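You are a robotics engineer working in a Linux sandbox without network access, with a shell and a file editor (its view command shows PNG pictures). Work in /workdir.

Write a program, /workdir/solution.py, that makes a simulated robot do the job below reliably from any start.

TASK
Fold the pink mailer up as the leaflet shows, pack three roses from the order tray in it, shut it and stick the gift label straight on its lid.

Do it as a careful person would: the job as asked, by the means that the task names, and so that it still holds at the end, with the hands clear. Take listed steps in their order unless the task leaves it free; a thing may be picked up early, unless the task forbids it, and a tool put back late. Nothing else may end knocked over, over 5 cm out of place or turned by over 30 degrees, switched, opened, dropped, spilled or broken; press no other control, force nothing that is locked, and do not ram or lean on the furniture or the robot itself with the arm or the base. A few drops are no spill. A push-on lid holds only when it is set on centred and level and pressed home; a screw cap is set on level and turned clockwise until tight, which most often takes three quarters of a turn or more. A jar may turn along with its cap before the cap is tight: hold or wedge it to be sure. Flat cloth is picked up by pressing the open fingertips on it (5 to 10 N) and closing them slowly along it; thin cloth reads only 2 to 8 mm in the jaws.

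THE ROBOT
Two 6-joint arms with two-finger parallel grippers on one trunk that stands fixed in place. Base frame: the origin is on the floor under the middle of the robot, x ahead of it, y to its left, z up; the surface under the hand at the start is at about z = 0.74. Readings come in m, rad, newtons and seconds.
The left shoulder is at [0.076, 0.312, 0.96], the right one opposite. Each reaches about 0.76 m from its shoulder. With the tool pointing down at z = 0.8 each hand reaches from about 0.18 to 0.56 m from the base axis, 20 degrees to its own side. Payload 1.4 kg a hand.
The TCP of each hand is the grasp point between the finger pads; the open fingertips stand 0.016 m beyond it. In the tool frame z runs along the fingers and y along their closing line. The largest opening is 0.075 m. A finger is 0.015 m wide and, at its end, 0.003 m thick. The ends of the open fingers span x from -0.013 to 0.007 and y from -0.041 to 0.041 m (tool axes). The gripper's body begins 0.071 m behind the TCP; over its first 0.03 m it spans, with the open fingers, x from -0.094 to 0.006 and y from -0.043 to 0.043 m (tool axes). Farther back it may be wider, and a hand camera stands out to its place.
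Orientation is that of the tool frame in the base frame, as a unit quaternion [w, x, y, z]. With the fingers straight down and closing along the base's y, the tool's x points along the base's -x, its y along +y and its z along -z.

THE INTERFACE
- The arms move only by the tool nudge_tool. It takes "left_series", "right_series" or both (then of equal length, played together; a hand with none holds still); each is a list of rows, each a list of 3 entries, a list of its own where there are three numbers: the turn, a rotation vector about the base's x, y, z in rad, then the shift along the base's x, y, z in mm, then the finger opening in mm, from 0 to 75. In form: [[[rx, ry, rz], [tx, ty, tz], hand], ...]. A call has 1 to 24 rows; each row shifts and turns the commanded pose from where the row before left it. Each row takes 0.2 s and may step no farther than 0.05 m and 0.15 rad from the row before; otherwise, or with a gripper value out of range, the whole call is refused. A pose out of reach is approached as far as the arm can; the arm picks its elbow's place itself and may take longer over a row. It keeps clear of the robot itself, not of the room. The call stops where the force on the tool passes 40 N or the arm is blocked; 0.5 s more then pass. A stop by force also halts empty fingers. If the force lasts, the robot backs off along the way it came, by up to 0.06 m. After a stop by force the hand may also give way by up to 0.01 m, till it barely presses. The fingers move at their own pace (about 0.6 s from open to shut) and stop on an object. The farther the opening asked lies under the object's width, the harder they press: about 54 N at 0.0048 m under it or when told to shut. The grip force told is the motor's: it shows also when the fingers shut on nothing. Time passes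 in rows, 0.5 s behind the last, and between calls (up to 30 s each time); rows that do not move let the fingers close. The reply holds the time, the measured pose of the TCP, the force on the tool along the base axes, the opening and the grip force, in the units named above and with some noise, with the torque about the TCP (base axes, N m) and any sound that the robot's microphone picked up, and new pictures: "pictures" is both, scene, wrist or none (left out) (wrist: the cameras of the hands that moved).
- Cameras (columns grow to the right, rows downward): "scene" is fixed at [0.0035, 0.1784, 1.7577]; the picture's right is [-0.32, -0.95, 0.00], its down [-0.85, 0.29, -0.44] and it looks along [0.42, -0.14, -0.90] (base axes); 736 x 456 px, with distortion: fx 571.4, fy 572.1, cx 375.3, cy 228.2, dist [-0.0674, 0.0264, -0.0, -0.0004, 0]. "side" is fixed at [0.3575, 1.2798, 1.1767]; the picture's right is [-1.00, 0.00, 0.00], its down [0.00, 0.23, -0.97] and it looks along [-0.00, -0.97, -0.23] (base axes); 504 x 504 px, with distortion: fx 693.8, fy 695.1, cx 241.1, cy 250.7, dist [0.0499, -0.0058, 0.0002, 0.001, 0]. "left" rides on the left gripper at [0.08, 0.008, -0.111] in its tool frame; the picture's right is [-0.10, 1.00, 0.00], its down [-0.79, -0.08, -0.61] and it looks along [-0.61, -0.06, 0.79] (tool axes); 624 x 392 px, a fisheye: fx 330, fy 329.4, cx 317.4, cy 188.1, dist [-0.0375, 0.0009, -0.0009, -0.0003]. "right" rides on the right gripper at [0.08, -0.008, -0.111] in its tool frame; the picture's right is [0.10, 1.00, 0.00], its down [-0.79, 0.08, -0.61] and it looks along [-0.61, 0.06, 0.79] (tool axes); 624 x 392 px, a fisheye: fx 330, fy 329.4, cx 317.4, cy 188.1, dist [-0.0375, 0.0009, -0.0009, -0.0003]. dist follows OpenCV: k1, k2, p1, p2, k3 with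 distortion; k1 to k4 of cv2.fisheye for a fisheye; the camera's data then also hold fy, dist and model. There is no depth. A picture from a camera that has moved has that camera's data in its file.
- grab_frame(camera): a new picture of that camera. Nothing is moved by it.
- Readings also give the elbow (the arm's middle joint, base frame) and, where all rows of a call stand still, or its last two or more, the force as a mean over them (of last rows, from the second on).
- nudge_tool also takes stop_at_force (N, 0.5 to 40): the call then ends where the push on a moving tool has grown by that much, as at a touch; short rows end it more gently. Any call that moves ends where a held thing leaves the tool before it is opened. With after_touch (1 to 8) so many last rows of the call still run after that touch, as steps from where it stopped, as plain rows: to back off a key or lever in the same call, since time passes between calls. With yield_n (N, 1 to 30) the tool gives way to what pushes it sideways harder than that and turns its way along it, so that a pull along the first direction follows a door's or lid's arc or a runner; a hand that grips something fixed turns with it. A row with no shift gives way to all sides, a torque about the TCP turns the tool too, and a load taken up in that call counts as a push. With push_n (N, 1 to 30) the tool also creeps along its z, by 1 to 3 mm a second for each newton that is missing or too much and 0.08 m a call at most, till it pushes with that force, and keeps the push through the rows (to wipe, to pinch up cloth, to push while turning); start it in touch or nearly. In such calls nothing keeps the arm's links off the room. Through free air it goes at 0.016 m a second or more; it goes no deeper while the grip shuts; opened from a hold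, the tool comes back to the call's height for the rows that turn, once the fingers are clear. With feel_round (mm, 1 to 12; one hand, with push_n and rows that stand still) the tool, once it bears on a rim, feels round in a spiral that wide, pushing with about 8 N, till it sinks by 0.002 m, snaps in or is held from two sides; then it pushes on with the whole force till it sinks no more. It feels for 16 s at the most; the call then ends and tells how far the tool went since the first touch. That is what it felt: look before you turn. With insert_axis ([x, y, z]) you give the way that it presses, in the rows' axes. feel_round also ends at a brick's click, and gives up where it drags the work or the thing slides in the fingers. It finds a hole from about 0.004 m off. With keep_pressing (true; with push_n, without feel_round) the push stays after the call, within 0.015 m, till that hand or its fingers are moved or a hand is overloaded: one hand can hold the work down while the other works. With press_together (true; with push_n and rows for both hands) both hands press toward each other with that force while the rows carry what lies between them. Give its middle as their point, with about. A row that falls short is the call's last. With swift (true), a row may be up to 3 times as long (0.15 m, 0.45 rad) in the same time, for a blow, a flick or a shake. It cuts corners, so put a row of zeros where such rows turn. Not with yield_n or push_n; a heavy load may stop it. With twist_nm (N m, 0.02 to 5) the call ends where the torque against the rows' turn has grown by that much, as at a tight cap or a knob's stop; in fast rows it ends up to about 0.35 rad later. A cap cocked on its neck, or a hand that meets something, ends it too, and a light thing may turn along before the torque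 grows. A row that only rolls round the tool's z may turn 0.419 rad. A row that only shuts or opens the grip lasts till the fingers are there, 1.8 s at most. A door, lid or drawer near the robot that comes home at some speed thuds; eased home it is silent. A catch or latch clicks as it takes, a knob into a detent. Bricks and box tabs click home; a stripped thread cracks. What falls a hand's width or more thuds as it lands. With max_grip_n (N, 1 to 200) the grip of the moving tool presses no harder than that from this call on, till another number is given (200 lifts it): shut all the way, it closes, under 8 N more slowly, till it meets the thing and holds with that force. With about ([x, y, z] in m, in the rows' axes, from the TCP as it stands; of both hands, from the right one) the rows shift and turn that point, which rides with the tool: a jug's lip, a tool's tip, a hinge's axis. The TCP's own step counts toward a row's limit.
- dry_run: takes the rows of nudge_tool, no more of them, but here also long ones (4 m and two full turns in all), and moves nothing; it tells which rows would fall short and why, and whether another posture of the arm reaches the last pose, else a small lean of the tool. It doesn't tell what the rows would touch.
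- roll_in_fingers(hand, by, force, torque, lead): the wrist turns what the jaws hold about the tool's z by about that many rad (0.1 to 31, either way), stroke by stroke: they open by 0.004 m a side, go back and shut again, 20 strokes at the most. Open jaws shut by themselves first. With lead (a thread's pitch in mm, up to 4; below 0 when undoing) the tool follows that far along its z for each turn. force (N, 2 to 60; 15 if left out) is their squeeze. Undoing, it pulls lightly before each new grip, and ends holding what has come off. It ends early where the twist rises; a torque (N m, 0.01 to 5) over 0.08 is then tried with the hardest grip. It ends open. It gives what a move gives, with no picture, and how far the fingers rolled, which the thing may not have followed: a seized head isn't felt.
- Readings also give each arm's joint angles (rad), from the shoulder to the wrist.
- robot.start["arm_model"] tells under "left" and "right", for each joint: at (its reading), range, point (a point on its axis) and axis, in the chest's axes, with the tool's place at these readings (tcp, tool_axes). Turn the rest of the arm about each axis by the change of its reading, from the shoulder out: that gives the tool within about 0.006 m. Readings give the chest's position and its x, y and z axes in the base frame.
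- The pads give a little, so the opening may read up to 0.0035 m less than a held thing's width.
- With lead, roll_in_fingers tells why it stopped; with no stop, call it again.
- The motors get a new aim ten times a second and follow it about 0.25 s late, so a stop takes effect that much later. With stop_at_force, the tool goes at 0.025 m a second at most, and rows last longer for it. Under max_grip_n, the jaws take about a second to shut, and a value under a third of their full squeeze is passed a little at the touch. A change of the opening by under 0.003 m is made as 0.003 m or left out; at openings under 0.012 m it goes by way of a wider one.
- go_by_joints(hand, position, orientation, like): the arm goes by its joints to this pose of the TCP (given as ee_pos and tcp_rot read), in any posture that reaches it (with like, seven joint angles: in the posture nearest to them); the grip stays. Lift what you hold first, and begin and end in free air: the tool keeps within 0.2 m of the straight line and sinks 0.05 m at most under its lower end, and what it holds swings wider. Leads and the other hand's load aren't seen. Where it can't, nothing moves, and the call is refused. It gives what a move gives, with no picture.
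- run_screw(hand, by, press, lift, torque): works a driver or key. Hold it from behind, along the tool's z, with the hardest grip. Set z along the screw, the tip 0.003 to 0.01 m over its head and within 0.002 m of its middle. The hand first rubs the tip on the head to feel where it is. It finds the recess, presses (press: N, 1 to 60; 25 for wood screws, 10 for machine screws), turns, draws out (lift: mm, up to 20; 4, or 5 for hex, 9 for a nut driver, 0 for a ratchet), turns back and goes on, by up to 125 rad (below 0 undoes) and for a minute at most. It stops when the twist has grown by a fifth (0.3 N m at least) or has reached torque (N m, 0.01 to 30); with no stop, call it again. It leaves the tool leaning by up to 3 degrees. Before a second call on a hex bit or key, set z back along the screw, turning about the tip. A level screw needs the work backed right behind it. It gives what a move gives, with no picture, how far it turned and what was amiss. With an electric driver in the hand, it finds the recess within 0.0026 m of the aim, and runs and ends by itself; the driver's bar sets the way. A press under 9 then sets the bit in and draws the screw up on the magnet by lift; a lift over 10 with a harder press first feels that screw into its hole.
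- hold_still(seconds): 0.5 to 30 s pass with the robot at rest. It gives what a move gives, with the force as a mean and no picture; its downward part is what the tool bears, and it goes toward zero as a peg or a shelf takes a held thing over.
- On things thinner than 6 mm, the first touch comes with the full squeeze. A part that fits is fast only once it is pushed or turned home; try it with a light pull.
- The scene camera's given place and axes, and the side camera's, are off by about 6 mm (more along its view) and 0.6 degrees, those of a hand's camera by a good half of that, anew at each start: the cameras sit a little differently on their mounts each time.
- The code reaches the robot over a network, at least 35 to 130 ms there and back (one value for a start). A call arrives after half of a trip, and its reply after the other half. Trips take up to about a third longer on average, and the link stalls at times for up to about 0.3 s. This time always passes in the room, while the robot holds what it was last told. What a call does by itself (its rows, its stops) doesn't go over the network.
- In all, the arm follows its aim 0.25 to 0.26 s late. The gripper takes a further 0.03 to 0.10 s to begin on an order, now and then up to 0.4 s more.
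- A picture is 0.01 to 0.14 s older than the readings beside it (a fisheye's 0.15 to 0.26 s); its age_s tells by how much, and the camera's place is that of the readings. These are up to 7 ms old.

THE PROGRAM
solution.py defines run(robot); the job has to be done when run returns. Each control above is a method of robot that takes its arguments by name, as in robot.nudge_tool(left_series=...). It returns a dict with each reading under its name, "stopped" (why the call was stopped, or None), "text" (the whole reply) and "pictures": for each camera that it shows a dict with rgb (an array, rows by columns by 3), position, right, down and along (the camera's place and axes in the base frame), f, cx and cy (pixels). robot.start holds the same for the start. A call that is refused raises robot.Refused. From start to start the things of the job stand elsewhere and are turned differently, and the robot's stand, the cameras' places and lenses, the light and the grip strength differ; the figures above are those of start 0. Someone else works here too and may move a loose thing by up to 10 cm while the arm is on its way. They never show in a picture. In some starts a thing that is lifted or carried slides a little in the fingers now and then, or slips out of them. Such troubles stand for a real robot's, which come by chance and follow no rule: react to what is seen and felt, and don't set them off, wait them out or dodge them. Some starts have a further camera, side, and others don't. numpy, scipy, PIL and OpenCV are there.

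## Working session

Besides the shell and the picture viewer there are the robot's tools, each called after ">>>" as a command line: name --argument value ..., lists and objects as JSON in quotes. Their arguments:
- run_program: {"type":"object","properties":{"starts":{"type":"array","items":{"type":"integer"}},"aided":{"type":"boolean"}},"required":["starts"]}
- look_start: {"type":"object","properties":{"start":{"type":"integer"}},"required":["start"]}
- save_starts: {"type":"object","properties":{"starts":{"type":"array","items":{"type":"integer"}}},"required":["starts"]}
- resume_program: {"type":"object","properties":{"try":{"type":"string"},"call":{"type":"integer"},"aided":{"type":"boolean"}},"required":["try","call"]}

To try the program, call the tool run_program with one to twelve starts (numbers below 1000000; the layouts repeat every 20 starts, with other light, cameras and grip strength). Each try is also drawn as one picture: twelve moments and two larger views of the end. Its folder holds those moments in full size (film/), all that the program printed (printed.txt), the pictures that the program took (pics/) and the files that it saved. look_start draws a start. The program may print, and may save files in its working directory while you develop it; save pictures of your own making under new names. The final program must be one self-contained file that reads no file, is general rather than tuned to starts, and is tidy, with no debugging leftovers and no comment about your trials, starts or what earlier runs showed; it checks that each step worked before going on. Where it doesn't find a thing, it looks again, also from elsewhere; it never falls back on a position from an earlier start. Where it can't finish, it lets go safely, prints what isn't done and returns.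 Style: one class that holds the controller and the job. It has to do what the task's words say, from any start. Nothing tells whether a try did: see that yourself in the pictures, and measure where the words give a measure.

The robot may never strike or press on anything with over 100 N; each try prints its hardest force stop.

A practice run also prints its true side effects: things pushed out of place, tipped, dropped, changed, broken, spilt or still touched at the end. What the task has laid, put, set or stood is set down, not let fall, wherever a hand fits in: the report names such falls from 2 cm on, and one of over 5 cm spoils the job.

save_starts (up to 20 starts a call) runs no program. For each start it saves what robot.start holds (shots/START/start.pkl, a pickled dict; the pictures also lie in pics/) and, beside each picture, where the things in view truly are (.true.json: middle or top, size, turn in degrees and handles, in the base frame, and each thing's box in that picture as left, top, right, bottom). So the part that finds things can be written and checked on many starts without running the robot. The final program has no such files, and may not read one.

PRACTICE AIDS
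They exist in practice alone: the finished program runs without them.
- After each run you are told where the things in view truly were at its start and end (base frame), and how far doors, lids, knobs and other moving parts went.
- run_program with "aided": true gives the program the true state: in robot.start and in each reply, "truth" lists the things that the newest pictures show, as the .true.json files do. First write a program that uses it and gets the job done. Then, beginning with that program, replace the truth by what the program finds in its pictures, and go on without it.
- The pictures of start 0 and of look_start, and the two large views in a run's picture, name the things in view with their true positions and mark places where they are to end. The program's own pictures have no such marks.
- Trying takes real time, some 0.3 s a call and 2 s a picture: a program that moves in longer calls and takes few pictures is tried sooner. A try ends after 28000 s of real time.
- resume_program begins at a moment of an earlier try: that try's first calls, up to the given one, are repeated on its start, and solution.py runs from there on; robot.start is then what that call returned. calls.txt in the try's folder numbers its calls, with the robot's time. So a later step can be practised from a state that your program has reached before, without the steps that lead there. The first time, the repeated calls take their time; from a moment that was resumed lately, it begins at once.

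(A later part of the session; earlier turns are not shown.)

```bash
mkdir -p /workdir/dev; cd /workdir; cat > dev/lib.py <<'E'
import pickle, time
import numpy as np, cv2
from scipy.spatial.transform import Rotation as Rot
np.set_printoptions(precision=4, suppress=True, linewidth=200)
R0 = np.diag([-1., 1., -1.])
BASE = {'left': np.array([0.06, 0.3, 0.96]), 'right': np.array([0.06, -0.3, 0.96])}
TOOL = np.array([0.044, 0., 0.1663])
LO = np.array([-2.5, -1.53589, 0.03491, -1.53589, -1.53589, -2.05949])
HI = np.array([2.5, 2.05949, 3.05433, 1.53589, 1.53589, 2.05949])
def Rx(a): c, s = np.cos(a), np.sin(a); return np.array([[1, 0, 0], [0, c, -s], [0, s, c]])
def Ry(a): c, s = np.cos(a), np.sin(a); return np.array([[c, 0, s], [0, 1, 0], [-s, 0, c]])
def Rz(a): c, s = np.cos(a), np.sin(a); return np.array([[c, -s, 0], [s, c, 0], [0, 0, 1]])
def joints(h, r):
    s = 1 if h == 'left' else -1
    return np.array([-s * r[0], r[1], r[3], r[4], s * (r[5] - np.pi / 2), s * r[6]])
def fk(h, q, full=False):
    Z = Rz(q[0]); th = q[1] + q[2] + q[3] - np.pi
    p2 = BASE[h] + Z @ [0.02, 0, 0]
    p3 = p2 + Z @ Ry(q[1]) @ [0, 0, 0.264]
    p4 = p3 + Z @ Ry(q[1] + q[2] - np.pi / 2) @ [0.245, 0, 0.06]
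    W = p4 + Z @ Ry(th) @ [0, 0, -0.074]
    R = Z @ Ry(th) @ Rx(q[4]) @ Rz(q[5]) @ R0
    if full: return W + R @ TOOL, R, (p2, p3, p4, W)
    return W + R @ TOOL, R
def ik(h, p, R):
    W = p - R @ TOOL - BASE[h]
    yaw = np.arctan2(W[1], W[0])
    M = Rz(-yaw) @ R @ R0
    a5 = -np.arcsin(np.clip(M[1, 2], -1, 1)); th = np.arctan2(M[0, 2], M[2, 2]); a6 = np.arctan2(M[1, 0], M[1, 1])
    x = np.hypot(W[0], W[1]) - 0.02 + 0.074 * np.sin(th); z = W[2] + 0.074 * np.cos(th)
    l1, l2, off = 0.264, np.hypot(0.245, 0.06), np.arctan2(0.06, 0.245)
    c = (x * x + z * z - l1 * l1 - l2 * l2) / (2 * l1 * l2)
    if abs(c) > 1: return None
    e = np.arccos(c)
    j2 = np.arctan2(x, z) - np.arctan2(l2 * np.sin(e), l1 + l2 * c)
    j3 = e + off
    return np.array([yaw, j2, j3, th + np.pi - j2 - j3, a5, a6])
def margin(h, p, R):
    q = ik(h, p, R)
    if q is None: return -9.
    return min((q - LO).min(), (HI - q).min(), q[2] - 0.24 - 0.25)
def quat2R(q): return Rot.from_quat([q[1], q[2], q[3], q[0]]).as_matrix()
def rv(R): return Rot.from_matrix(R).as_rotvec()
def rm(v): return Rot.from_rotvec(v).as_matrix()
rad = np.radians; deg = np.degrees
class Bot:
    def __init__(s, robot):
        s.r = robot; s.o = robot.start; s.log = []
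        s.cmd = {h: [s.pos(h), s.rot(h), s.o[h + '_finger_gap'] * 1000] for h in BASE}
    def pos(s, h): return np.array(s.o[h + '_ee_pos'])
    def rot(s, h): return quat2R(s.o[h + '_tcp_rot'])
    def rec(s, tag, o):
        d = {k: v for k, v in o.items() if k != 'pictures'}
        d['pictures'] = dict(o.get('pictures') or {}); d['tag'] = tag
        d['cmd'] = {h: [np.array(x) for x in c] for h, c in s.cmd.items()}
        s.log.append(d)
    def save(s): pickle.dump(s.log, open('log.pkl', 'wb'))
    def grab(s, cam, tag=''):
        o = s.r.grab_frame(camera=cam); s.rec(tag, o); return o
    def go(s, step=0.04, turn=0.14, tag='', hold=0, left=None, right=None, **kw):
        paths = {h: (w if isinstance(w, list) else [w]) for h, w in (('left', left), ('right', right)) if w is not None}
        rows = {h: [] for h in paths}; cur = {h: list(s.cmd[h]) for h in paths}; ends = []
        for k in range(max(len(w) for w in paths.values())):
            tg = {}
            for h, w in paths.items():
                t = w[min(k, len(w) - 1)]
                tg[h] = [cur[h][i] if t[i] is None else t[i] for i in range(3)]
            n = max(max(1, int(np.ceil(max(np.linalg.norm(tg[h][0] - cur[h][0]) / step, np.linalg.norm(rv(tg[h][1] @ cur[h][1].T)) / turn)))) for h in paths)
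            for i in range(n):
                for h in paths:
                    rows[h].append([(rv(tg[h][1] @ cur[h][1].T) / n).tolist(), ((tg[h][0] - cur[h][0]) * 1000 / n).tolist(), float(np.clip(tg[h][2], 0, 75))])
            cur = {h: [np.array(tg[h][0], float), tg[h][1], tg[h][2]] for h in paths}
        for h in paths: rows[h] += [[[0, 0, 0], [0, 0, 0], float(cur[h][2])]] * hold
        N = len(next(iter(rows.values()))); pics = kw.pop('pictures', 'none')
        for i in range(0, N, 24):
            s.o = s.r.nudge_tool(**{h + '_series': r[i:i + 24] for h, r in rows.items()}, pictures=pics if i + 24 >= N else 'none', **kw)
            if s.o['stopped']: break
        for h in paths: s.cmd[h] = cur[h]
        if s.o['stopped']:
            print('STOPPED', tag, s.o['stopped'])
            for h in paths: s.cmd[h] = [s.pos(h), s.rot(h), cur[h][2]]
        s.rec(tag, s.o)
        for h in paths:
            print(f"{len(s.log):3d} {tag} {h} t={s.o['t']} p={s.pos(h)} dp={np.round((s.pos(h)-cur[h][0])*1000,1)} dr={np.round(deg(rv(s.rot(h)@cur[h][1].T)),1)} F={s.o[h+'_contact_force']} gap={s.o[h+'_finger_gap']}")
        return s.o
E
cat > dev/e1.py <<'E'
def run(robot):
    b = Bot(robot); t0 = time.time()
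    print(robot.start.keys())
    A = np.array
    b.go(left=(A([0.33, 0.2, 0.92]), Rz(-0.5) @ R0, 75), right=(A([0.40, -0.074, 0.95]), R0, 75), tag='a', pictures='wrist')
    print(b.o['text'])
    b.go(right=(A([0.40, -0.074, 0.85]), R0, 75), tag='b', pictures='wrist')
    b.go(right=(None, None, None), tag='still')
    b.go(right=(None, None, None), tag='still')
    print(b.o.get('truth'))
    b.go(right=(A([0.50, -0.074, 0.85]), R0, 75), tag='c', pictures='wrist')
    b.go(right=(A([0.58, -0.074, 0.92]), Ry(-0.6) @ R0, 75), tag='d', pictures='wrist')
    b.go(right=(A([0.36, -0.405, 0.88]), R0, 75), tag='e', pictures='wrist')
    b.go(right=(A([0.36, -0.1, 0.88]), R0, 0), left=(A([0.38, 0.27, 0.86]), R0, 75), tag='f', pictures='both')
    b.go(left=(A([0.36, 0.0, 0.88]), Rz(-np.pi / 2) @ Ry(-0.9) @ R0, 75), tag='g', pictures='wrist')
    b.go(right=(A([0.36, -0.1, 0.88]), Rz(np.pi / 2) @ R0, 0), tag='h')
    o = b.grab('left'); print(o.keys(), o['text'])
    b.go(right=(None, None, 75), tag='i', hold=4)
    b.grab('left')
    b.go(left=(A([0.36, 0.55, 0.95]), R0, 0), tag='j')
    b.grab('side')
    b.go(left=(A([0.36, 0.55, 0.95]), Rz(np.pi / 2) @ R0, 0), tag='k')
    b.grab('side')
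    b.go(left=(None, None, 75), tag='l', hold=4)
    b.grab('side')
    b.save()
E
cat dev/lib.py dev/e1.py > solution.py; cat > tmp/t.py <<'E'
exec(open('dev/lib.py').read())
s=pickle.load(open('shots/5/start.pkl','rb'))
for h in BASE:
    q=joints(h,s[h+'_joint angles']); p,R=fk(h,q); print(p,s[h+'_ee_pos'],rv(R@quat2R(s[h+'_tcp_rot']).T),ik(h,p,R)-q)
q=np.array([.3,.5,1.5,.3,.7,-1]);print(ik('left',*fk('left',q)))
E
python3 tmp/t.py
```

```text
[0.2507 0.4739 0.9976] [0.2507, 0.4741, 0.9975] [-0.0007 -0.0001  0.002 ] [ 0. -0. -0.  0. -0.  0.]
[ 0.3107 -0.1159  0.9784] [0.3106, -0.1157, 0.9779] [ 0.0002 -0.0027  0.    ] [ 0.  0. -0.  0.  0.  0.]
[ 0.3  0.5  1.5  0.3  0.7 -1. ]
```

>>> run_program --starts '[5]' --aided true

```text
start 5: the program ran to its end; ended at 30 s after 19 calls; force stops 0; side effects: none; picture: runs/002_start5/film.png
truly, at the start (base frame, m): pink mailer middle [0.375, -0.074, 0.741], turned -93.0 degrees; rose middle [0.431, 0.299, 0.769], turned -173.0 degrees; pink mailer inside top [0.379, -0.075, 0.743], turned -93.0 degrees; rose middle [0.396, 0.232, 0.769], turned 117.0 degrees; rose middle [0.507, 0.288, 0.769], turned -103.0 degrees; gift label middle [0.42, -0.405, 0.815], turned -66.0 degrees; pink mailer front wall middle [0.293, -0.07, 0.741], turned to -0.0 degrees (shut 90.0, open 0.0); pink mailer right front ear middle [0.288, -0.178, 0.741], turned to -0.0 degrees (shut 90.0, open 0.0); pink mailer right outer wall middle [0.369, -0.191, 0.741], turned to 0.0 degrees (shut 90.0, open 0.0); pink mailer right wall top middle [0.367, -0.223, 0.741], turned to -0.0 degrees (shut 90.0, open 0.0); pink mailer right inner wall middle [0.365, -0.254, 0.741], turned to -0.0 degrees (shut 90.0, open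 0.0); pink mailer back wall middle [0.458, -0.079, 0.741], turned to -0.0 degrees (shut 90.0, open 0.0); pink mailer right back ear middle [0.45, -0.187, 0.741], turned to 0.0 degrees (shut 90.0, open 0.0); pink mailer left front ear middle [0.3, 0.038, 0.741], turned to -0.0 degrees (shut 90.0, open 0.0); pink mailer left outer wall middle [0.381, 0.043, 0.741], turned to 0.0 degrees (shut 90.0, open 0.0); pink mailer left wall top middle [0.383, 0.074, 0.741], turned to -0.0 degrees (shut 90.0, open 0.0)
truly, at the end (base frame, m): pink mailer middle [0.375, -0.074, 0.741], turned -93.0 degrees; rose middle [0.431, 0.299, 0.769], turned -173.0 degrees; pink mailer inside top [0.379, -0.075, 0.743], turned -93.0 degrees; rose middle [0.396, 0.232, 0.769], turned 117.0 degrees; rose middle [0.507, 0.288, 0.769], turned -103.0 degrees; gift label middle [0.42, -0.405, 0.815], turned -66.0 degrees; pink mailer front wall middle [0.293, -0.07, 0.741], turned to -0.0 degrees (shut 90.0, open 0.0); pink mailer right outer wall middle [0.369, -0.191, 0.741], turned to 0.0 degrees (shut 90.0, open 0.0); pink mailer right front ear middle [0.288, -0.178, 0.741], turned to -0.0 degrees (shut 90.0, open 0.0); pink mailer back wall middle [0.458, -0.079, 0.741], turned to -0.0 degrees (shut 90.0, open 0.0); pink mailer right wall top middle [0.367, -0.223, 0.741], turned to -0.0 degrees (shut 90.0, open 0.0); pink mailer right back ear middle [0.45, -0.187, 0.741], turned to 0.0 degrees (shut 90.0, open 0.0); pink mailer right inner wall middle [0.365, -0.254, 0.741], turned to -0.0 degrees (shut 90.0, open 0.0); pink mailer left front ear middle [0.3, 0.038, 0.741], turned to -0.0 degrees (shut 90.0, open 0.0); pink mailer left outer wall middle [0.381, 0.043, 0.741], turned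 to 0.0 degrees (shut 90.0, open 0.0); pink mailer left back ear middle [0.462, 0.03, 0.741], turned to 0.0 degrees (shut 90.0, open 0.0)
truly, parts that move: pink mailer front wall turns from 90 (shut) to 0 (open) degrees: -0 at the start, -0 to -0 on the way, -0 at the end; pink mailer right front ear turns from 90 (shut) to 0 (open) degrees: -0 at the start, -0 to -0 on the way, -0 at the end; pink mailer right outer wall turns from 90 (shut) to 0 (open) degrees: 0 at the start, 0 to 0 on the way, 0 at the end; pink mailer right wall top turns from 90 (shut) to 0 (open) degrees: -0 at the start, -0 to -0 on the way, -0 at the end; pink mailer right inner wall turns from 90 (shut) to 0 (open) degrees: -0 at the start, -0 to -0 on the way, -0 at the end; pink mailer back wall turns from 90 (shut) to 0 (open) degrees: -0 at the start, -0 to -0 on the way, -0 at the end; pink mailer right back ear turns from 90 (shut) to 0 (open) degrees: 0 at the start, 0 to 0 on the way, 0 at the end; pink mailer left front ear turns from 90 (shut) to 0 (open) degrees: -0 at the start, -0 to -0 on the way, -0 at the end
0.741], 'moves': 'turns', 'axis': [-1.0, 0.05, 0.0], 'pivot': [0.37, -0.163, 0.741], 'now': 0.0, 'shut_open': [90.0, 0.0]}, {'name': 'pink mailer right back ear', 'centre': [0.45, -0.187, 0.741], 'handles': [[0.445, -0.205, 0.741]], 'moves': 'turns', 'axis': [-1.0, 0.05, 0.0], 'pivot': [0.454, -0.164, 0.741], 'now': 0.0, 'shut_open': [90.0, 0.0]}, {'name': 'pink mailer lid', 'centre': [0.538, -0.083, 0.741], 'moves': 'turns', 'axis': [-0.05, -1.0, 0.0], 'pivot': [0.486, -0.08, 0.741], 'now': -0.0, 'shut_open': [90.0, 0.0]}, {'name': 'pink mailer left wall top', 'centre': [0.383, 0.074, 0.741], 'moves': 'turns', 'axis': [1.0, -0.05, 0.0], 'pivot': [0.383, 0.071, 0.741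], 'now': -0.0, 'shut_open': [90.0, 0.0]}, {'name': 'pink mailer left front ear', 'centre': [0.3, 0.038, 0.741], 'handles': [[0.305, 0.057, 0.741]], 'moves': 'turns', 'axis': [1.0, -0.05, 0.0], 'pivot': [0.297, 0.015, 0.741], 'now': -0.0, 'shut_open': [90.0, 0.0]}, {'name': 'pink mailer right front ear', 'centre': [0.288, -0.178, 0.741], 'handles': [[0.291, -0.197, 0.741]], 'moves': 'turns', 'axis': [-1.0, 0.05, 0.0], 'pivot': [0.287, -0.155, 0.741], 'now': -0.0, 'shut_open': [90.0, 0.0]}]
  5 c right t=6.5 p=[ 0.493  -0.0658  0.8497] dp=[-7.   8.2 -0.3] dr=[ 1.7 -2.6 -0.6] F=[-3.5, -1.2, -0.7] gap=0.075
  6 d right t=8.1 p=[ 0.5523 -0.0763  0.9043] dp=[-27.7  -2.3 -15.7] dr=[ 0.   4.1 -0.5] F=[6.0, 2.8, 1.1] gap=0.075
  7 e right t=10.8 p=[ 0.3478 -0.4065  0.8799] dp=[-12.2  -1.5  -0.1] dr=[-0.5 -0.9 -1.3] F=[3.2, -0.9, -0.4] gap=0.075
  8 f left t=13.0 p=[0.3724 0.2677 0.863 ] dp=[-7.6 -2.3  3. ] dr=[-0.1  1.  -1.5] F=[-4.6, 0.5, -0.7] gap=0.075
  8 f right t=13.0 p=[ 0.3415 -0.1028  0.8803] dp=[-18.5  -2.8   0.3] dr=[ 0.9 -1.1  1.8] F=[-4.3, -1.2, -1.4] gap=0.0
  9 g left t=16.3 p=[0.3551 0.01   0.8745] dp=[-4.9 10.  -5.5] dr=[2.2 2.2 2.6] F=[-4.2, 1.7, 0.5] gap=0.075
 10 h right t=19.2 p=[ 0.3401 -0.1025  0.875 ] dp=[-19.9  -2.5  -5. ] dr=[-0.6  1.1 -3.2] F=[3.3, 2.8, 0.3] gap=0.0
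dict_keys(['stopped', 'text', 'taken', 'truth', 'pictures']) taken
 12 i right t=21.5 p=[ 0.3424 -0.102   0.875 ] dp=[-17.6  -2.   -5. ] dr=[-0.2  0.9 -1.1] F=[4.5, 2.7, 1.1] gap=0.075
 14 j left t=25.0 p=[0.3685 0.5495 0.9522] dp=[ 8.5 -0.5  2.2] dr=[ 0.3 -3.1 -1.5] F=[-3.5, -2.2, -1.1] gap=0.0
 16 k left t=28.1 p=[0.3597 0.5457 0.9432] dp=[-0.3 -4.3 -6.8] dr=[-1.5  1.  -3. ] F=[5.0, 4.2, 1.7] gap=0.0
 18 l left t=30.1 p=[0.3611 0.546  0.9421] dp=[ 1.1 -4.  -7.9] dr=[-1.2  0.9 -0.6] F=[2.0, 1.9, -0.4] gap=0.0746
```

```bash
cd /workdir; ls -R runs/002_start5 | head -70; cut -c1-400 runs/002_start5/printed.txt; cat runs/002_start5/calls.txt
```

```text
runs/002_start5:
calls.txt
film
film.png
log.pkl
pics
printed.txt
solution.py

runs/002_start5/film:
00_0s.png
01_5s.png
02_5s.png
03_11s.png
04_13s.png
05_13s.png
06_19s.png
07_19s.png
08_25s.png
09_30s.png
10_30s.png
11_30s.png

runs/002_start5/pics:
000_left.json
000_left.png
000_right.json
000_right.png
000_scene.json
000_scene.png
000_side.json
000_side.png
001_left.json
001_left.png
001_right.json
001_right.png
002_right.json
002_right.png
006_right.json
006_right.png
007_right.json
007_right.png
008_right.json
008_right.png
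010_left.json
010_left.png
010_right.json
010_right.png
010_scene.json
010_scene.png
011_left.json
011_left.png
014_left.json
014_left.png
016_left.json
016_left.png
019_side.json
019_side.png
021_side.json
021_side.png
024_side.json
024_side.png
dict_keys(['stopped', 'text', 't', 'left_ee_pos', 'left_tcp_rot', 'left_contact_force', 'left_torque', 'left_finger_gap', 'left_grip_force', 'left_joint angles', 'left_elbow', 'right_ee_pos', 'right_tcp_rot', 'right_contact_force', 'right_torque', 'right_finger_gap', 'right_grip_force', 'right_joint angles', 'right_elbow', 'chest position', 'chest axes', 'truth', 'pictures', 'arm_model'])
  1 a left t=2.4 p=[0.3231 0.2027 0.9203] dp=[-6.9  2.7  0.3] dr=[-0.1  0.9 -0.7] F=[-3.8, 2.2, -0.5] gap=0.075
  1 a right t=2.4 p=[ 0.3964 -0.0699  0.9536] dp=[-3.6  4.1  3.6] dr=[ 1.  -0.5 -0.1] F=[-4.9, -2.3, -1.8] gap=0.075
t: 2.4
left_ee_pos: [0.3231, 0.2027, 0.9203]
left_tcp_rot: [-0.007, 0.253, 0.967, -0.003]
left_contact_force: [-3.8, 2.2, -0.5]
left_torque: [0.01, -0.02, -0.04]
left_finger_gap: 0.075
left_grip_force: 0.1
left_joint angles: [0.372, 0.236, 0.0, 1.803, 1.117, 1.564, -0.14]
left_elbow: [0.1359, 0.2701, 1.2169]
right_ee_pos: [0.3964, -0.0699, 0.9536]
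right_tcp_rot: [0.004, 0.001, 1.0, 0.009]
right_contact_force: [-4.9, -2.3, -1.8]
right_torque: [0.07, 0.0, -0.03]
right_finger_gap: 0.075
right_grip_force: 0.1
right_joint angles: [0.539, 0.703, 0.0, 0.979, 1.445, 1.56, 0.541]
right_elbow: [0.224, -0.202, 1.161]
left joints allow a turn about the tool's z of: [1.92, -2.269]
right joints allow a turn about the tool's z of: [1.571, -2.618]
chest position: [-0.0001, 0.0, 0.9599]
chest axes: [[1.0, 0.0, 0.0], [0.0, 1.0, 0.0], [0.0, 0.0, 1.0]]
  2 b right t=3.6 p=[ 0.3935 -0.0718  0.8641] dp=[-6.5  2.2 14.1] dr=[ 0.1  0.8 -0.1] F=[-0.1, 0.9, 0.8] gap=0.075
  3 still right t=4.4 p=[ 0.3995 -0.0679  0.8606] dp=[-0.5  6.1 10.6] dr=[ 0.9 -0.6 -0.1] F=[1.3, 0.5, 0.8] gap=0.075
  4 still right t=5.2 p=[ 0.3995 -0.0679  0.8606] dp=[-0.5  6.1 10.6] dr=[ 0.9 -0.6 -0.1] F=[0.5, -0.1, 2.2] gap=0.075
[{'name': 'pink mailer', 'centre': [0.375, -0.074, 0.741], 'size': [0.176, 0.108, 0.003], 'yaw': -93.0, 'tilt': 0, 'foot_top_z': [0.74, 0.743]}, {'name': 'rose', 'centre': [0.431, 0.299, 0.769], 'size': [0.045, 0.045, 0.05], 'yaw': -173.0, 'tilt': 0, 'foot_top_z': [0.744, 0.794]}, {'name': 'pink mailer inside', 'top': [0.379, -0.075, 0.743], 'size': [0.132, 0.081], 'yaw': -93.0}, {'name': 'rose', 
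  5 c right t=6.5 p=[ 0.493  -0.0658  0.8497] dp=[-7.   8.2 -0.3] dr=[ 1.7 -2.6 -0.6] F=[-3.5, -1.2, -0.7] gap=0.075
  6 d right t=8.1 p=[ 0.5523 -0.0763  0.9043] dp=[-27.7  -2.3 -15.7] dr=[ 0.   4.1 -0.5] F=[6.0, 2.8, 1.1] gap=0.075
  7 e right t=10.8 p=[ 0.3478 -0.4065  0.8799] dp=[-12.2  -1.5  -0.1] dr=[-0.5 -0.9 -1.3] F=[3.2, -0.9, -0.4] gap=0.075
  8 f left t=13.0 p=[0.3724 0.2677 0.863 ] dp=[-7.6 -2.3  3. ] dr=[-0.1  1.  -1.5] F=[-4.6, 0.5, -0.7] gap=0.075
  8 f right t=13.0 p=[ 0.3415 -0.1028  0.8803] dp=[-18.5  -2.8   0.3] dr=[ 0.9 -1.1  1.8] F=[-4.3, -1.2, -1.4] gap=0.0
  9 g left t=16.3 p=[0.3551 0.01   0.8745] dp=[-4.9 10.  -5.5] dr=[2.2 2.2 2.6] F=[-4.2, 1.7, 0.5] gap=0.075
 10 h right t=19.2 p=[ 0.3401 -0.1025  0.875 ] dp=[-19.9  -2.5  -5. ] dr=[-0.6  1.1 -3.2] F=[3.3, 2.8, 0.3] gap=0.0
dict_keys(['stopped', 'text', 'taken', 'truth', 'pictures']) taken
 12 i right t=21.5 p=[ 0.3424 -0.102   0.875 ] dp=[-17.6  -2.   -5. ] dr=[-0.2  0.9 -1.1] F=[4.5, 2.7, 1.1] gap=0.075
 14 j left t=25.0 p=[0.3685 0.5495 0.9522] dp=[ 8.5 -0.5  2.2] dr=[ 0.3 -3.1 -1.5] F=[-3.5, -2.2, -1.1] gap=0.0
 16 k left t=28.1 p=[0.3597 0.5457 0.9432] dp=[-0.3 -4.3 -6.8] dr=[-1.5  1.  -3. ] F=[5.0, 4.2, 1.7] gap=0.0
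 18 l left t=30.1 p=[0.3611 0.546  0.9421] dp=[ 1.1 -4.  -7.9] dr=[-1.2  0.9 -0.6] F=[2.0, 1.9, -0.4] gap=0.0746
1 2.4 s nudge_tool
2 3.6 s nudge_tool
3 4.4 s nudge_tool
4 5.2 s nudge_tool
5 6.5 s nudge_tool
6 8.1 s nudge_tool
7 10.8 s nudge_tool
8 13.0 s nudge_tool
9 16.3 s nudge_tool
10 19.2 s nudge_tool
11 19.3 s grab_frame
12 21.5 s nudge_tool
13 21.6 s grab_frame
14 25.0 s nudge_tool
15 25.1 s grab_frame
16 28.1 s nudge_tool
17 28.1 s grab_frame
18 30.1 s nudge_tool
19 30.2 s grab_frame
```

View /workdir/runs/002_start5/film.png

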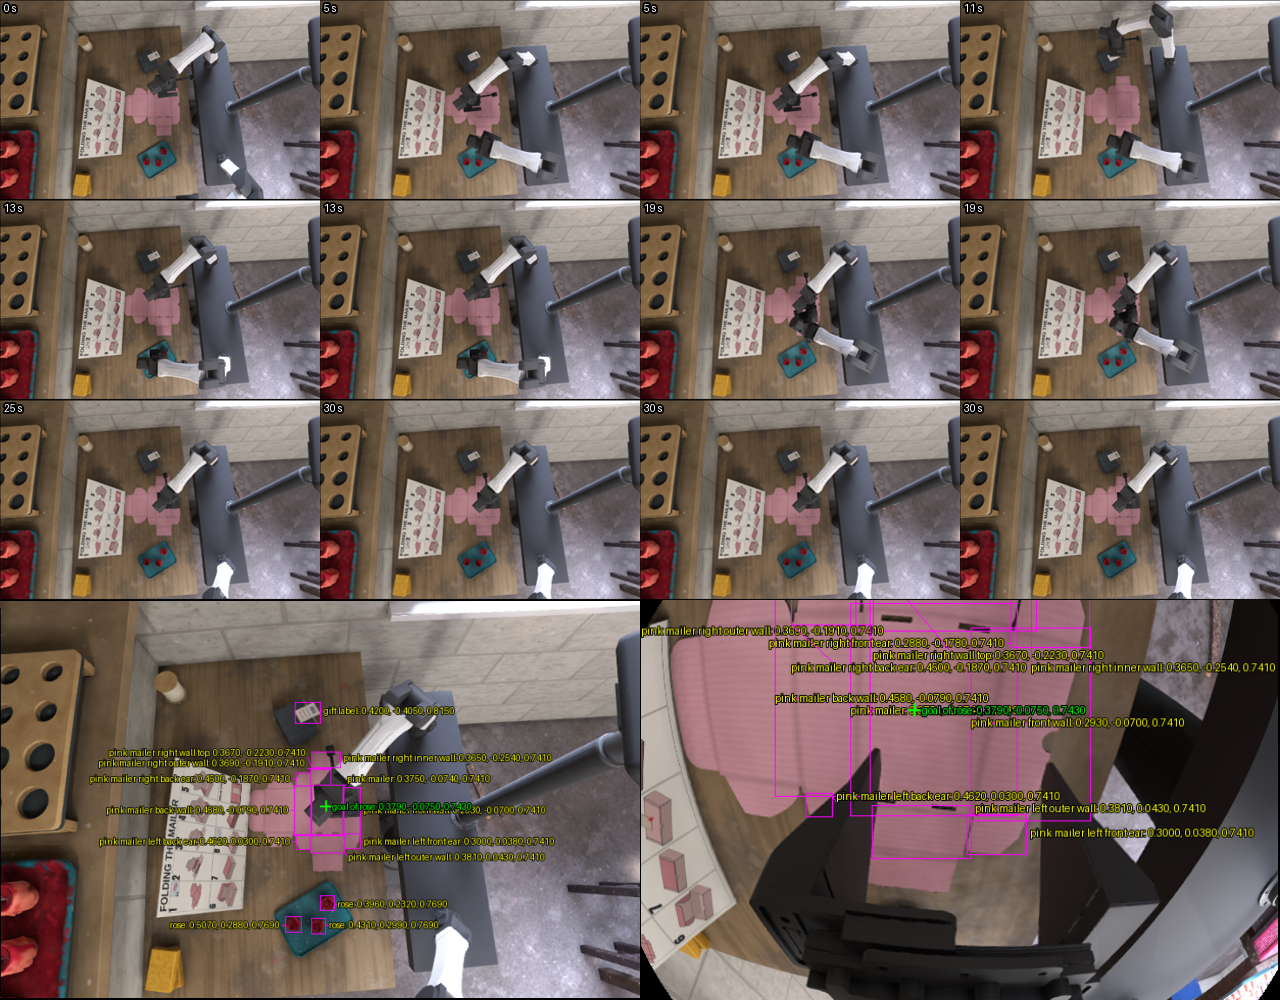

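```bash
cd /workdir; cat > dev/mont.py <<'E'
import sys, glob, cv2, numpy as np, os
def mont(files, out, cols=3, w=624, h=392):
    ims=[]
    for f in files:
        im=cv2.imread(f) if isinstance(f,str) else f
        s=min(w/im.shape[1],h/im.shape[0]); im=cv2.resize(im,None,fx=s,fy=s,interpolation=cv2.INTER_AREA if s<1 else cv2.INTER_CUBIC)
        c=np.zeros((h,w,3),np.uint8); c[:im.shape[0],:im.shape[1]]=im[:h,:w]
        if isinstance(f,str): cv2.putText(c,os.path.basename(f)[:-4],(5,h-8),0,0.5,(0,255,0),1)
        ims.append(c)
    while len(ims)%cols: ims.append(ims[0]*0)
    cv2.imwrite(out,np.vstack([np.hstack(ims[i:i+cols]) for i in range(0,len(ims),cols)]))
if __name__=='__main__':
    cols=int(os.environ.get('C',3)); s=float(os.environ.get('S',1))
    mont(sys.argv[2:],sys.argv[1],cols,int(624*s),int(392*s))
E
cd runs/002_start5/pics; python3 /workdir/dev/mont.py /workdir/tmp/a.png 001_right.png 002_right.png 007_right.png 008_right.png 010_left.png 010_right.png 011_left.png 014_left.png 016_left.png; python3 -c "
import cv2,numpy as np
cv2.imwrite('/workdir/tmp/b.png',np.hstack([cv2.imread(f) for f in ('019_side.png','021_side.png','024_side.png')]))"
```

```text
(no output)
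```

View /workdir/tmp/a.png

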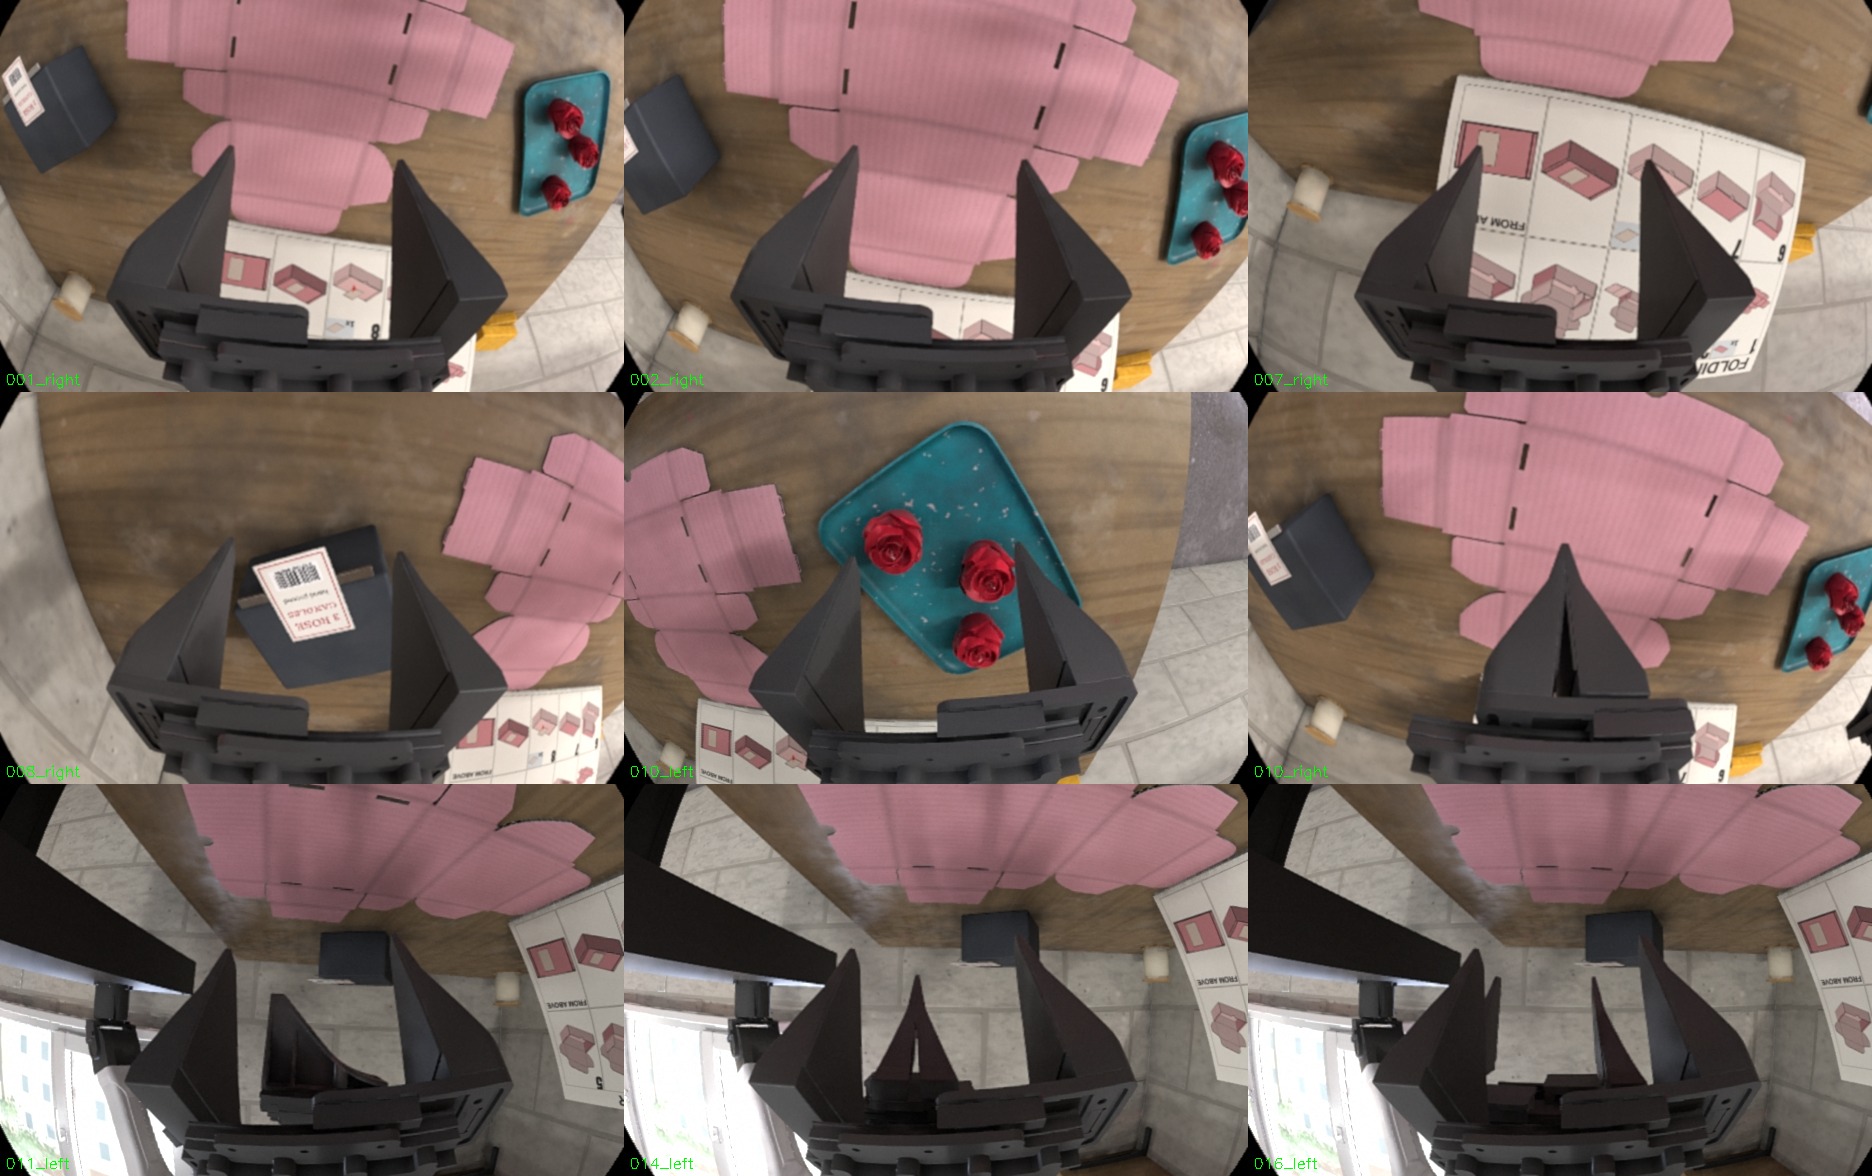

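View /workdir/tmp/b.png

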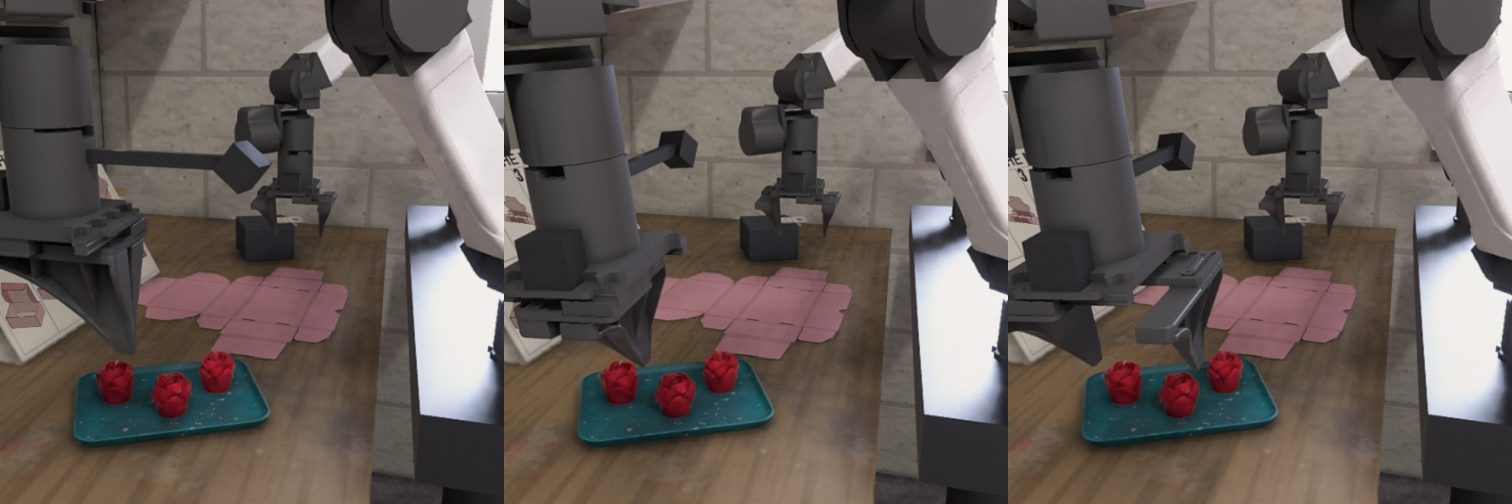

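```bash
cd /workdir; cat > dev/e2.py <<'E'
def run(robot):
    b = Bot(robot)
    A = np.array
    h='right'
    def rep():
        q=ik(h,b.pos(h),b.rot(h)); qj=joints(h,b.o[h+'_joint angles']); qc=ik(h,*b.cmd[h][:2])
        print('      dq mrad',np.round((qj-qc)*1000))
    def mv(p,R=None,**kw):
        b.go(right=(None if p is None else A(p),R,None),**kw); rep()
    mv([0.40,-0.1,0.88],R0,tag='a')
    for i in range(3): mv(None,tag='still')
    for ax in range(3):
        for sg in (1,1,1,1,1,-1,-1,-1,-1,-1,-1,-1,-1,-1,-1,1,1,1,1,1):
            d=np.zeros(3); d[ax]=0.004*sg
            mv(b.cmd[h][0]+d,tag='ax%d %d'%(ax,sg))
    for i in range(3):
        mv([0.30,-0.0,0.82],R0,tag='far'); mv(None,tag='still')
        mv([0.40,-0.1,0.88],R0,tag='back'); mv(None,tag='still')
    for i in range(2):
        mv([0.30,-0.0,0.82],R0,tag='farslow',step=0.008); mv(None,tag='still')
        mv([0.40,-0.1,0.88],R0,tag='backslow',step=0.008); mv(None,tag='still')
    b.o=robot.hold_still(seconds=5); rep()
    b.save()
E
cat dev/lib.py dev/e2.py > solution.py
```

```text
(no output)
```

>>> run_program --starts '[5]' --aided true

```text
start 5: the program ran to its end; ended at 91 s after 85 calls; force stops 0; side effects: none; picture: runs/003_start5/film.png
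truly, at the start (base frame, m): pink mailer middle [0.375, -0.074, 0.741], turned -93.0 degrees; rose middle [0.431, 0.299, 0.769], turned -173.0 degrees; pink mailer inside top [0.379, -0.075, 0.743], turned -93.0 degrees; rose middle [0.396, 0.232, 0.769], turned 117.0 degrees; rose middle [0.507, 0.288, 0.769], turned -103.0 degrees; gift label middle [0.42, -0.405, 0.815], turned -66.0 degrees; pink mailer front wall middle [0.293, -0.07, 0.741], turned to -0.0 degrees (shut 90.0, open 0.0); pink mailer right front ear middle [0.288, -0.178, 0.741], turned to -0.0 degrees (shut 90.0, open 0.0); pink mailer right outer wall middle [0.369, -0.191, 0.741], turned to 0.0 degrees (shut 90.0, open 0.0); pink mailer right wall top middle [0.367, -0.223, 0.741], turned to -0.0 degrees (shut 90.0, open 0.0); pink mailer right inner wall middle [0.365, -0.254, 0.741], turned to -0.0 degrees (shut 90.0, open 0.0); pink mailer back wall middle [0.458, -0.079, 0.741], turned to -0.0 degrees (shut 90.0, open 0.0); pink mailer right back ear middle [0.45, -0.187, 0.741], turned to 0.0 degrees (shut 90.0, open 0.0); pink mailer left front ear middle [0.3, 0.038, 0.741], turned to -0.0 degrees (shut 90.0, open 0.0); pink mailer left outer wall middle [0.381, 0.043, 0.741], turned to 0.0 degrees (shut 90.0, open 0.0); pink mailer left wall top middle [0.383, 0.074, 0.741], turned to -0.0 degrees (shut 90.0, open 0.0)
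truly, at the end (base frame, m): pink mailer middle [0.375, -0.074, 0.741], turned -93.0 degrees; rose middle [0.431, 0.299, 0.769], turned -173.0 degrees; pink mailer inside top [0.379, -0.075, 0.743], turned -93.0 degrees; rose middle [0.396, 0.232, 0.769], turned 117.0 degrees; rose middle [0.507, 0.288, 0.769], turned -103.0 degrees; gift label middle [0.42, -0.405, 0.815], turned -66.0 degrees; pink mailer back wall middle [0.458, -0.079, 0.741], turned to -0.0 degrees (shut 90.0, open 0.0); pink mailer right outer wall middle [0.369, -0.191, 0.741], turned to 0.0 degrees (shut 90.0, open 0.0); pink mailer right back ear middle [0.45, -0.187, 0.741], turned to 0.0 degrees (shut 90.0, open 0.0); pink mailer front wall middle [0.293, -0.07, 0.741], turned to -0.0 degrees (shut 90.0, open 0.0); pink mailer right wall top middle [0.367, -0.223, 0.741], turned to -0.0 degrees (shut 90.0, open 0.0); pink mailer right front ear middle [0.288, -0.178, 0.741], turned to -0.0 degrees (shut 90.0, open 0.0); pink mailer lid middle [0.538, -0.083, 0.741], turned to -0.0 degrees (shut 90.0, open 0.0); pink mailer left outer wall middle [0.381, 0.043, 0.741], turned to 0.0 degrees (shut 90.0, open 0.0); pink mailer left back ear middle [0.462, 0.03, 0.741], turned to 0.0 degrees (shut 90.0, open 0.0); pink mailer right inner wall middle [0.365, -0.254, 0.741], turned to -0.0 degrees (shut 90.0, open 0.0)
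truly, parts that move: pink mailer front wall turns from 90 (shut) to 0 (open) degrees: -0 at the start, -0 to -0 on the way, -0 at the end; pink mailer right front ear turns from 90 (shut) to 0 (open) degrees: -0 at the start, -0 to -0 on the way, -0 at the end; pink mailer right outer wall turns from 90 (shut) to 0 (open) degrees: 0 at the start, 0 to 0 on the way, 0 at the end; pink mailer right wall top turns from 90 (shut) to 0 (open) degrees: -0 at the start, -0 to -0 on the way, -0 at the end; pink mailer right inner wall turns from 90 (shut) to 0 (open) degrees: -0 at the start, -0 to -0 on the way, -0 at the end; pink mailer back wall turns from 90 (shut) to 0 (open) degrees: -0 at the start, -0 to -0 on the way, -0 at the end; pink mailer right back ear turns from 90 (shut) to 0 (open) degrees: 0 at the start, 0 to 0 on the way, 0 at the end; pink mailer left front ear turns from 90 (shut) to 0 (open) degrees: -0 at the start, -0 to -0 on the way, -0 at the end
.]
 70 still right t=57.6 p=[0.3011 0.0054 0.8257] dp=[1.1 5.4 5.7] dr=[ 0.7 -0.3  0.7] F=[0.4, 0.6, 0.5] gap=0.075
      dq mrad [  6.  -2. -22.  12.   4.   7.]
 71 back right t=59.0 p=[ 0.4023 -0.0939  0.8766] dp=[ 2.3  6.1 -3.4] dr=[ 0.8 -1.3 -1.8] F=[-1.5, -1.7, -1.1] gap=0.075
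      dq mrad [  7.  -8.  21. -41.  -0. -38.]
 72 still right t=59.8 p=[ 0.3981 -0.0993  0.878 ] dp=[-1.9  0.7 -2. ] dr=[ 0.1 -0.1 -0.7] F=[-4.5, -2.5, -1.9] gap=0.075
      dq mrad [  2.  -8.  20. -15.  -0. -14.]
 73 far right t=61.2 p=[ 0.298  -0.0023  0.8238] dp=[-2.  -2.3  3.8] dr=[-0.3  0.6  1.8] F=[1.8, 2.4, 0.0] gap=0.075
      dq mrad [  0.  -4. -10.  24.   4.  31.]
 74 still right t=61.9 p=[0.2985 0.0021 0.8228] dp=[-1.5  2.1  2.8] dr=[0.2 0.1 0.7] F=[2.7, 2.0, 0.5] gap=0.075
      dq mrad [ 6. -2. -8.  8.  4.  7.]
 75 back right t=63.3 p=[ 0.4013 -0.0956  0.8765] dp=[ 1.3  4.4 -3.5] dr=[ 0.6 -1.  -1.7] F=[-1.7, -1.5, -0.6] gap=0.075
      dq mrad [  5.  -8.  25. -38.  -0. -35.]
 76 still right t=64.1 p=[ 0.3971 -0.1016  0.8778] dp=[-2.9 -1.6 -2.2] dr=[-0.1  0.2 -0.6] F=[-3.0, -2.4, -1.0] gap=0.075
      dq mrad [ -2.  -8.  23. -10.  -0. -10.]
 77 farslow right t=68.7 p=[ 0.3015 -0.0013  0.8235] dp=[ 1.5 -1.3  3.5] dr=[0.1 0.1 0.5] F=[2.9, 2.2, 0.3] gap=0.075
      dq mrad [ -5.  -4. -10.  13.   4.  14.]
 78 still right t=69.5 p=[ 0.3016 -0.0005  0.8235] dp=[ 1.6 -0.5  3.5] dr=[0.1 0.1 0.2] F=[1.6, 0.8, 1.0] gap=0.075
      dq mrad [-5. -4. -8. 10.  4.  8.]
 79 backslow right t=74.1 p=[ 0.3965 -0.0967  0.8781] dp=[-3.5  3.3 -1.9] dr=[ 0.1 -0.1 -0.5] F=[-3.7, -0.9, -1.8] gap=0.075
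      dq mrad [ 10.  -8.  21. -15.  -0. -19.]
 80 still right t=74.9 p=[ 0.3954 -0.0974  0.8785] dp=[-4.6  2.6 -1.5] dr=[-0.1  0.1 -0.3] F=[-3.9, -2.6, -1.0] gap=0.075
      dq mrad [ 10.  -8.  20. -10.  -0. -14.]
 81 farslow right t=79.5 p=[0.3019 0.0004 0.8238] dp=[1.9 0.4 3.8] dr=[0.2 0.  0.5] F=[1.9, 1.5, 0.9] gap=0.075
      dq mrad [ -3.  -4. -12.  12.   4.  12.]
 82 still right t=80.3 p=[0.3016 0.0004 0.8232] dp=[1.6 0.4 3.2] dr=[0.3 0.  0.2] F=[2.3, 1.8, 1.0] gap=0.075
      dq mrad [-3. -4. -8.  8.  4.  8.]
 83 backslow right t=84.8 p=[ 0.397  -0.0977  0.8776] dp=[-3.   2.3 -2.4] dr=[ 0.1 -0.1 -0.5] F=[-4.4, -1.6, -0.8] gap=0.075
      dq mrad [  7.  -8.  23. -17.  -0. -17.]
 84 still right t=85.6 p=[ 0.3957 -0.0985  0.8778] dp=[-4.3  1.5 -2.2] dr=[-0.1  0.2 -0.3] F=[-3.7, -0.9, -1.5] gap=0.075
      dq mrad [  7.  -8.  23. -12.  -0. -12.]
      dq mrad [  7.  -8.  23. -12.  -0. -12.]
```

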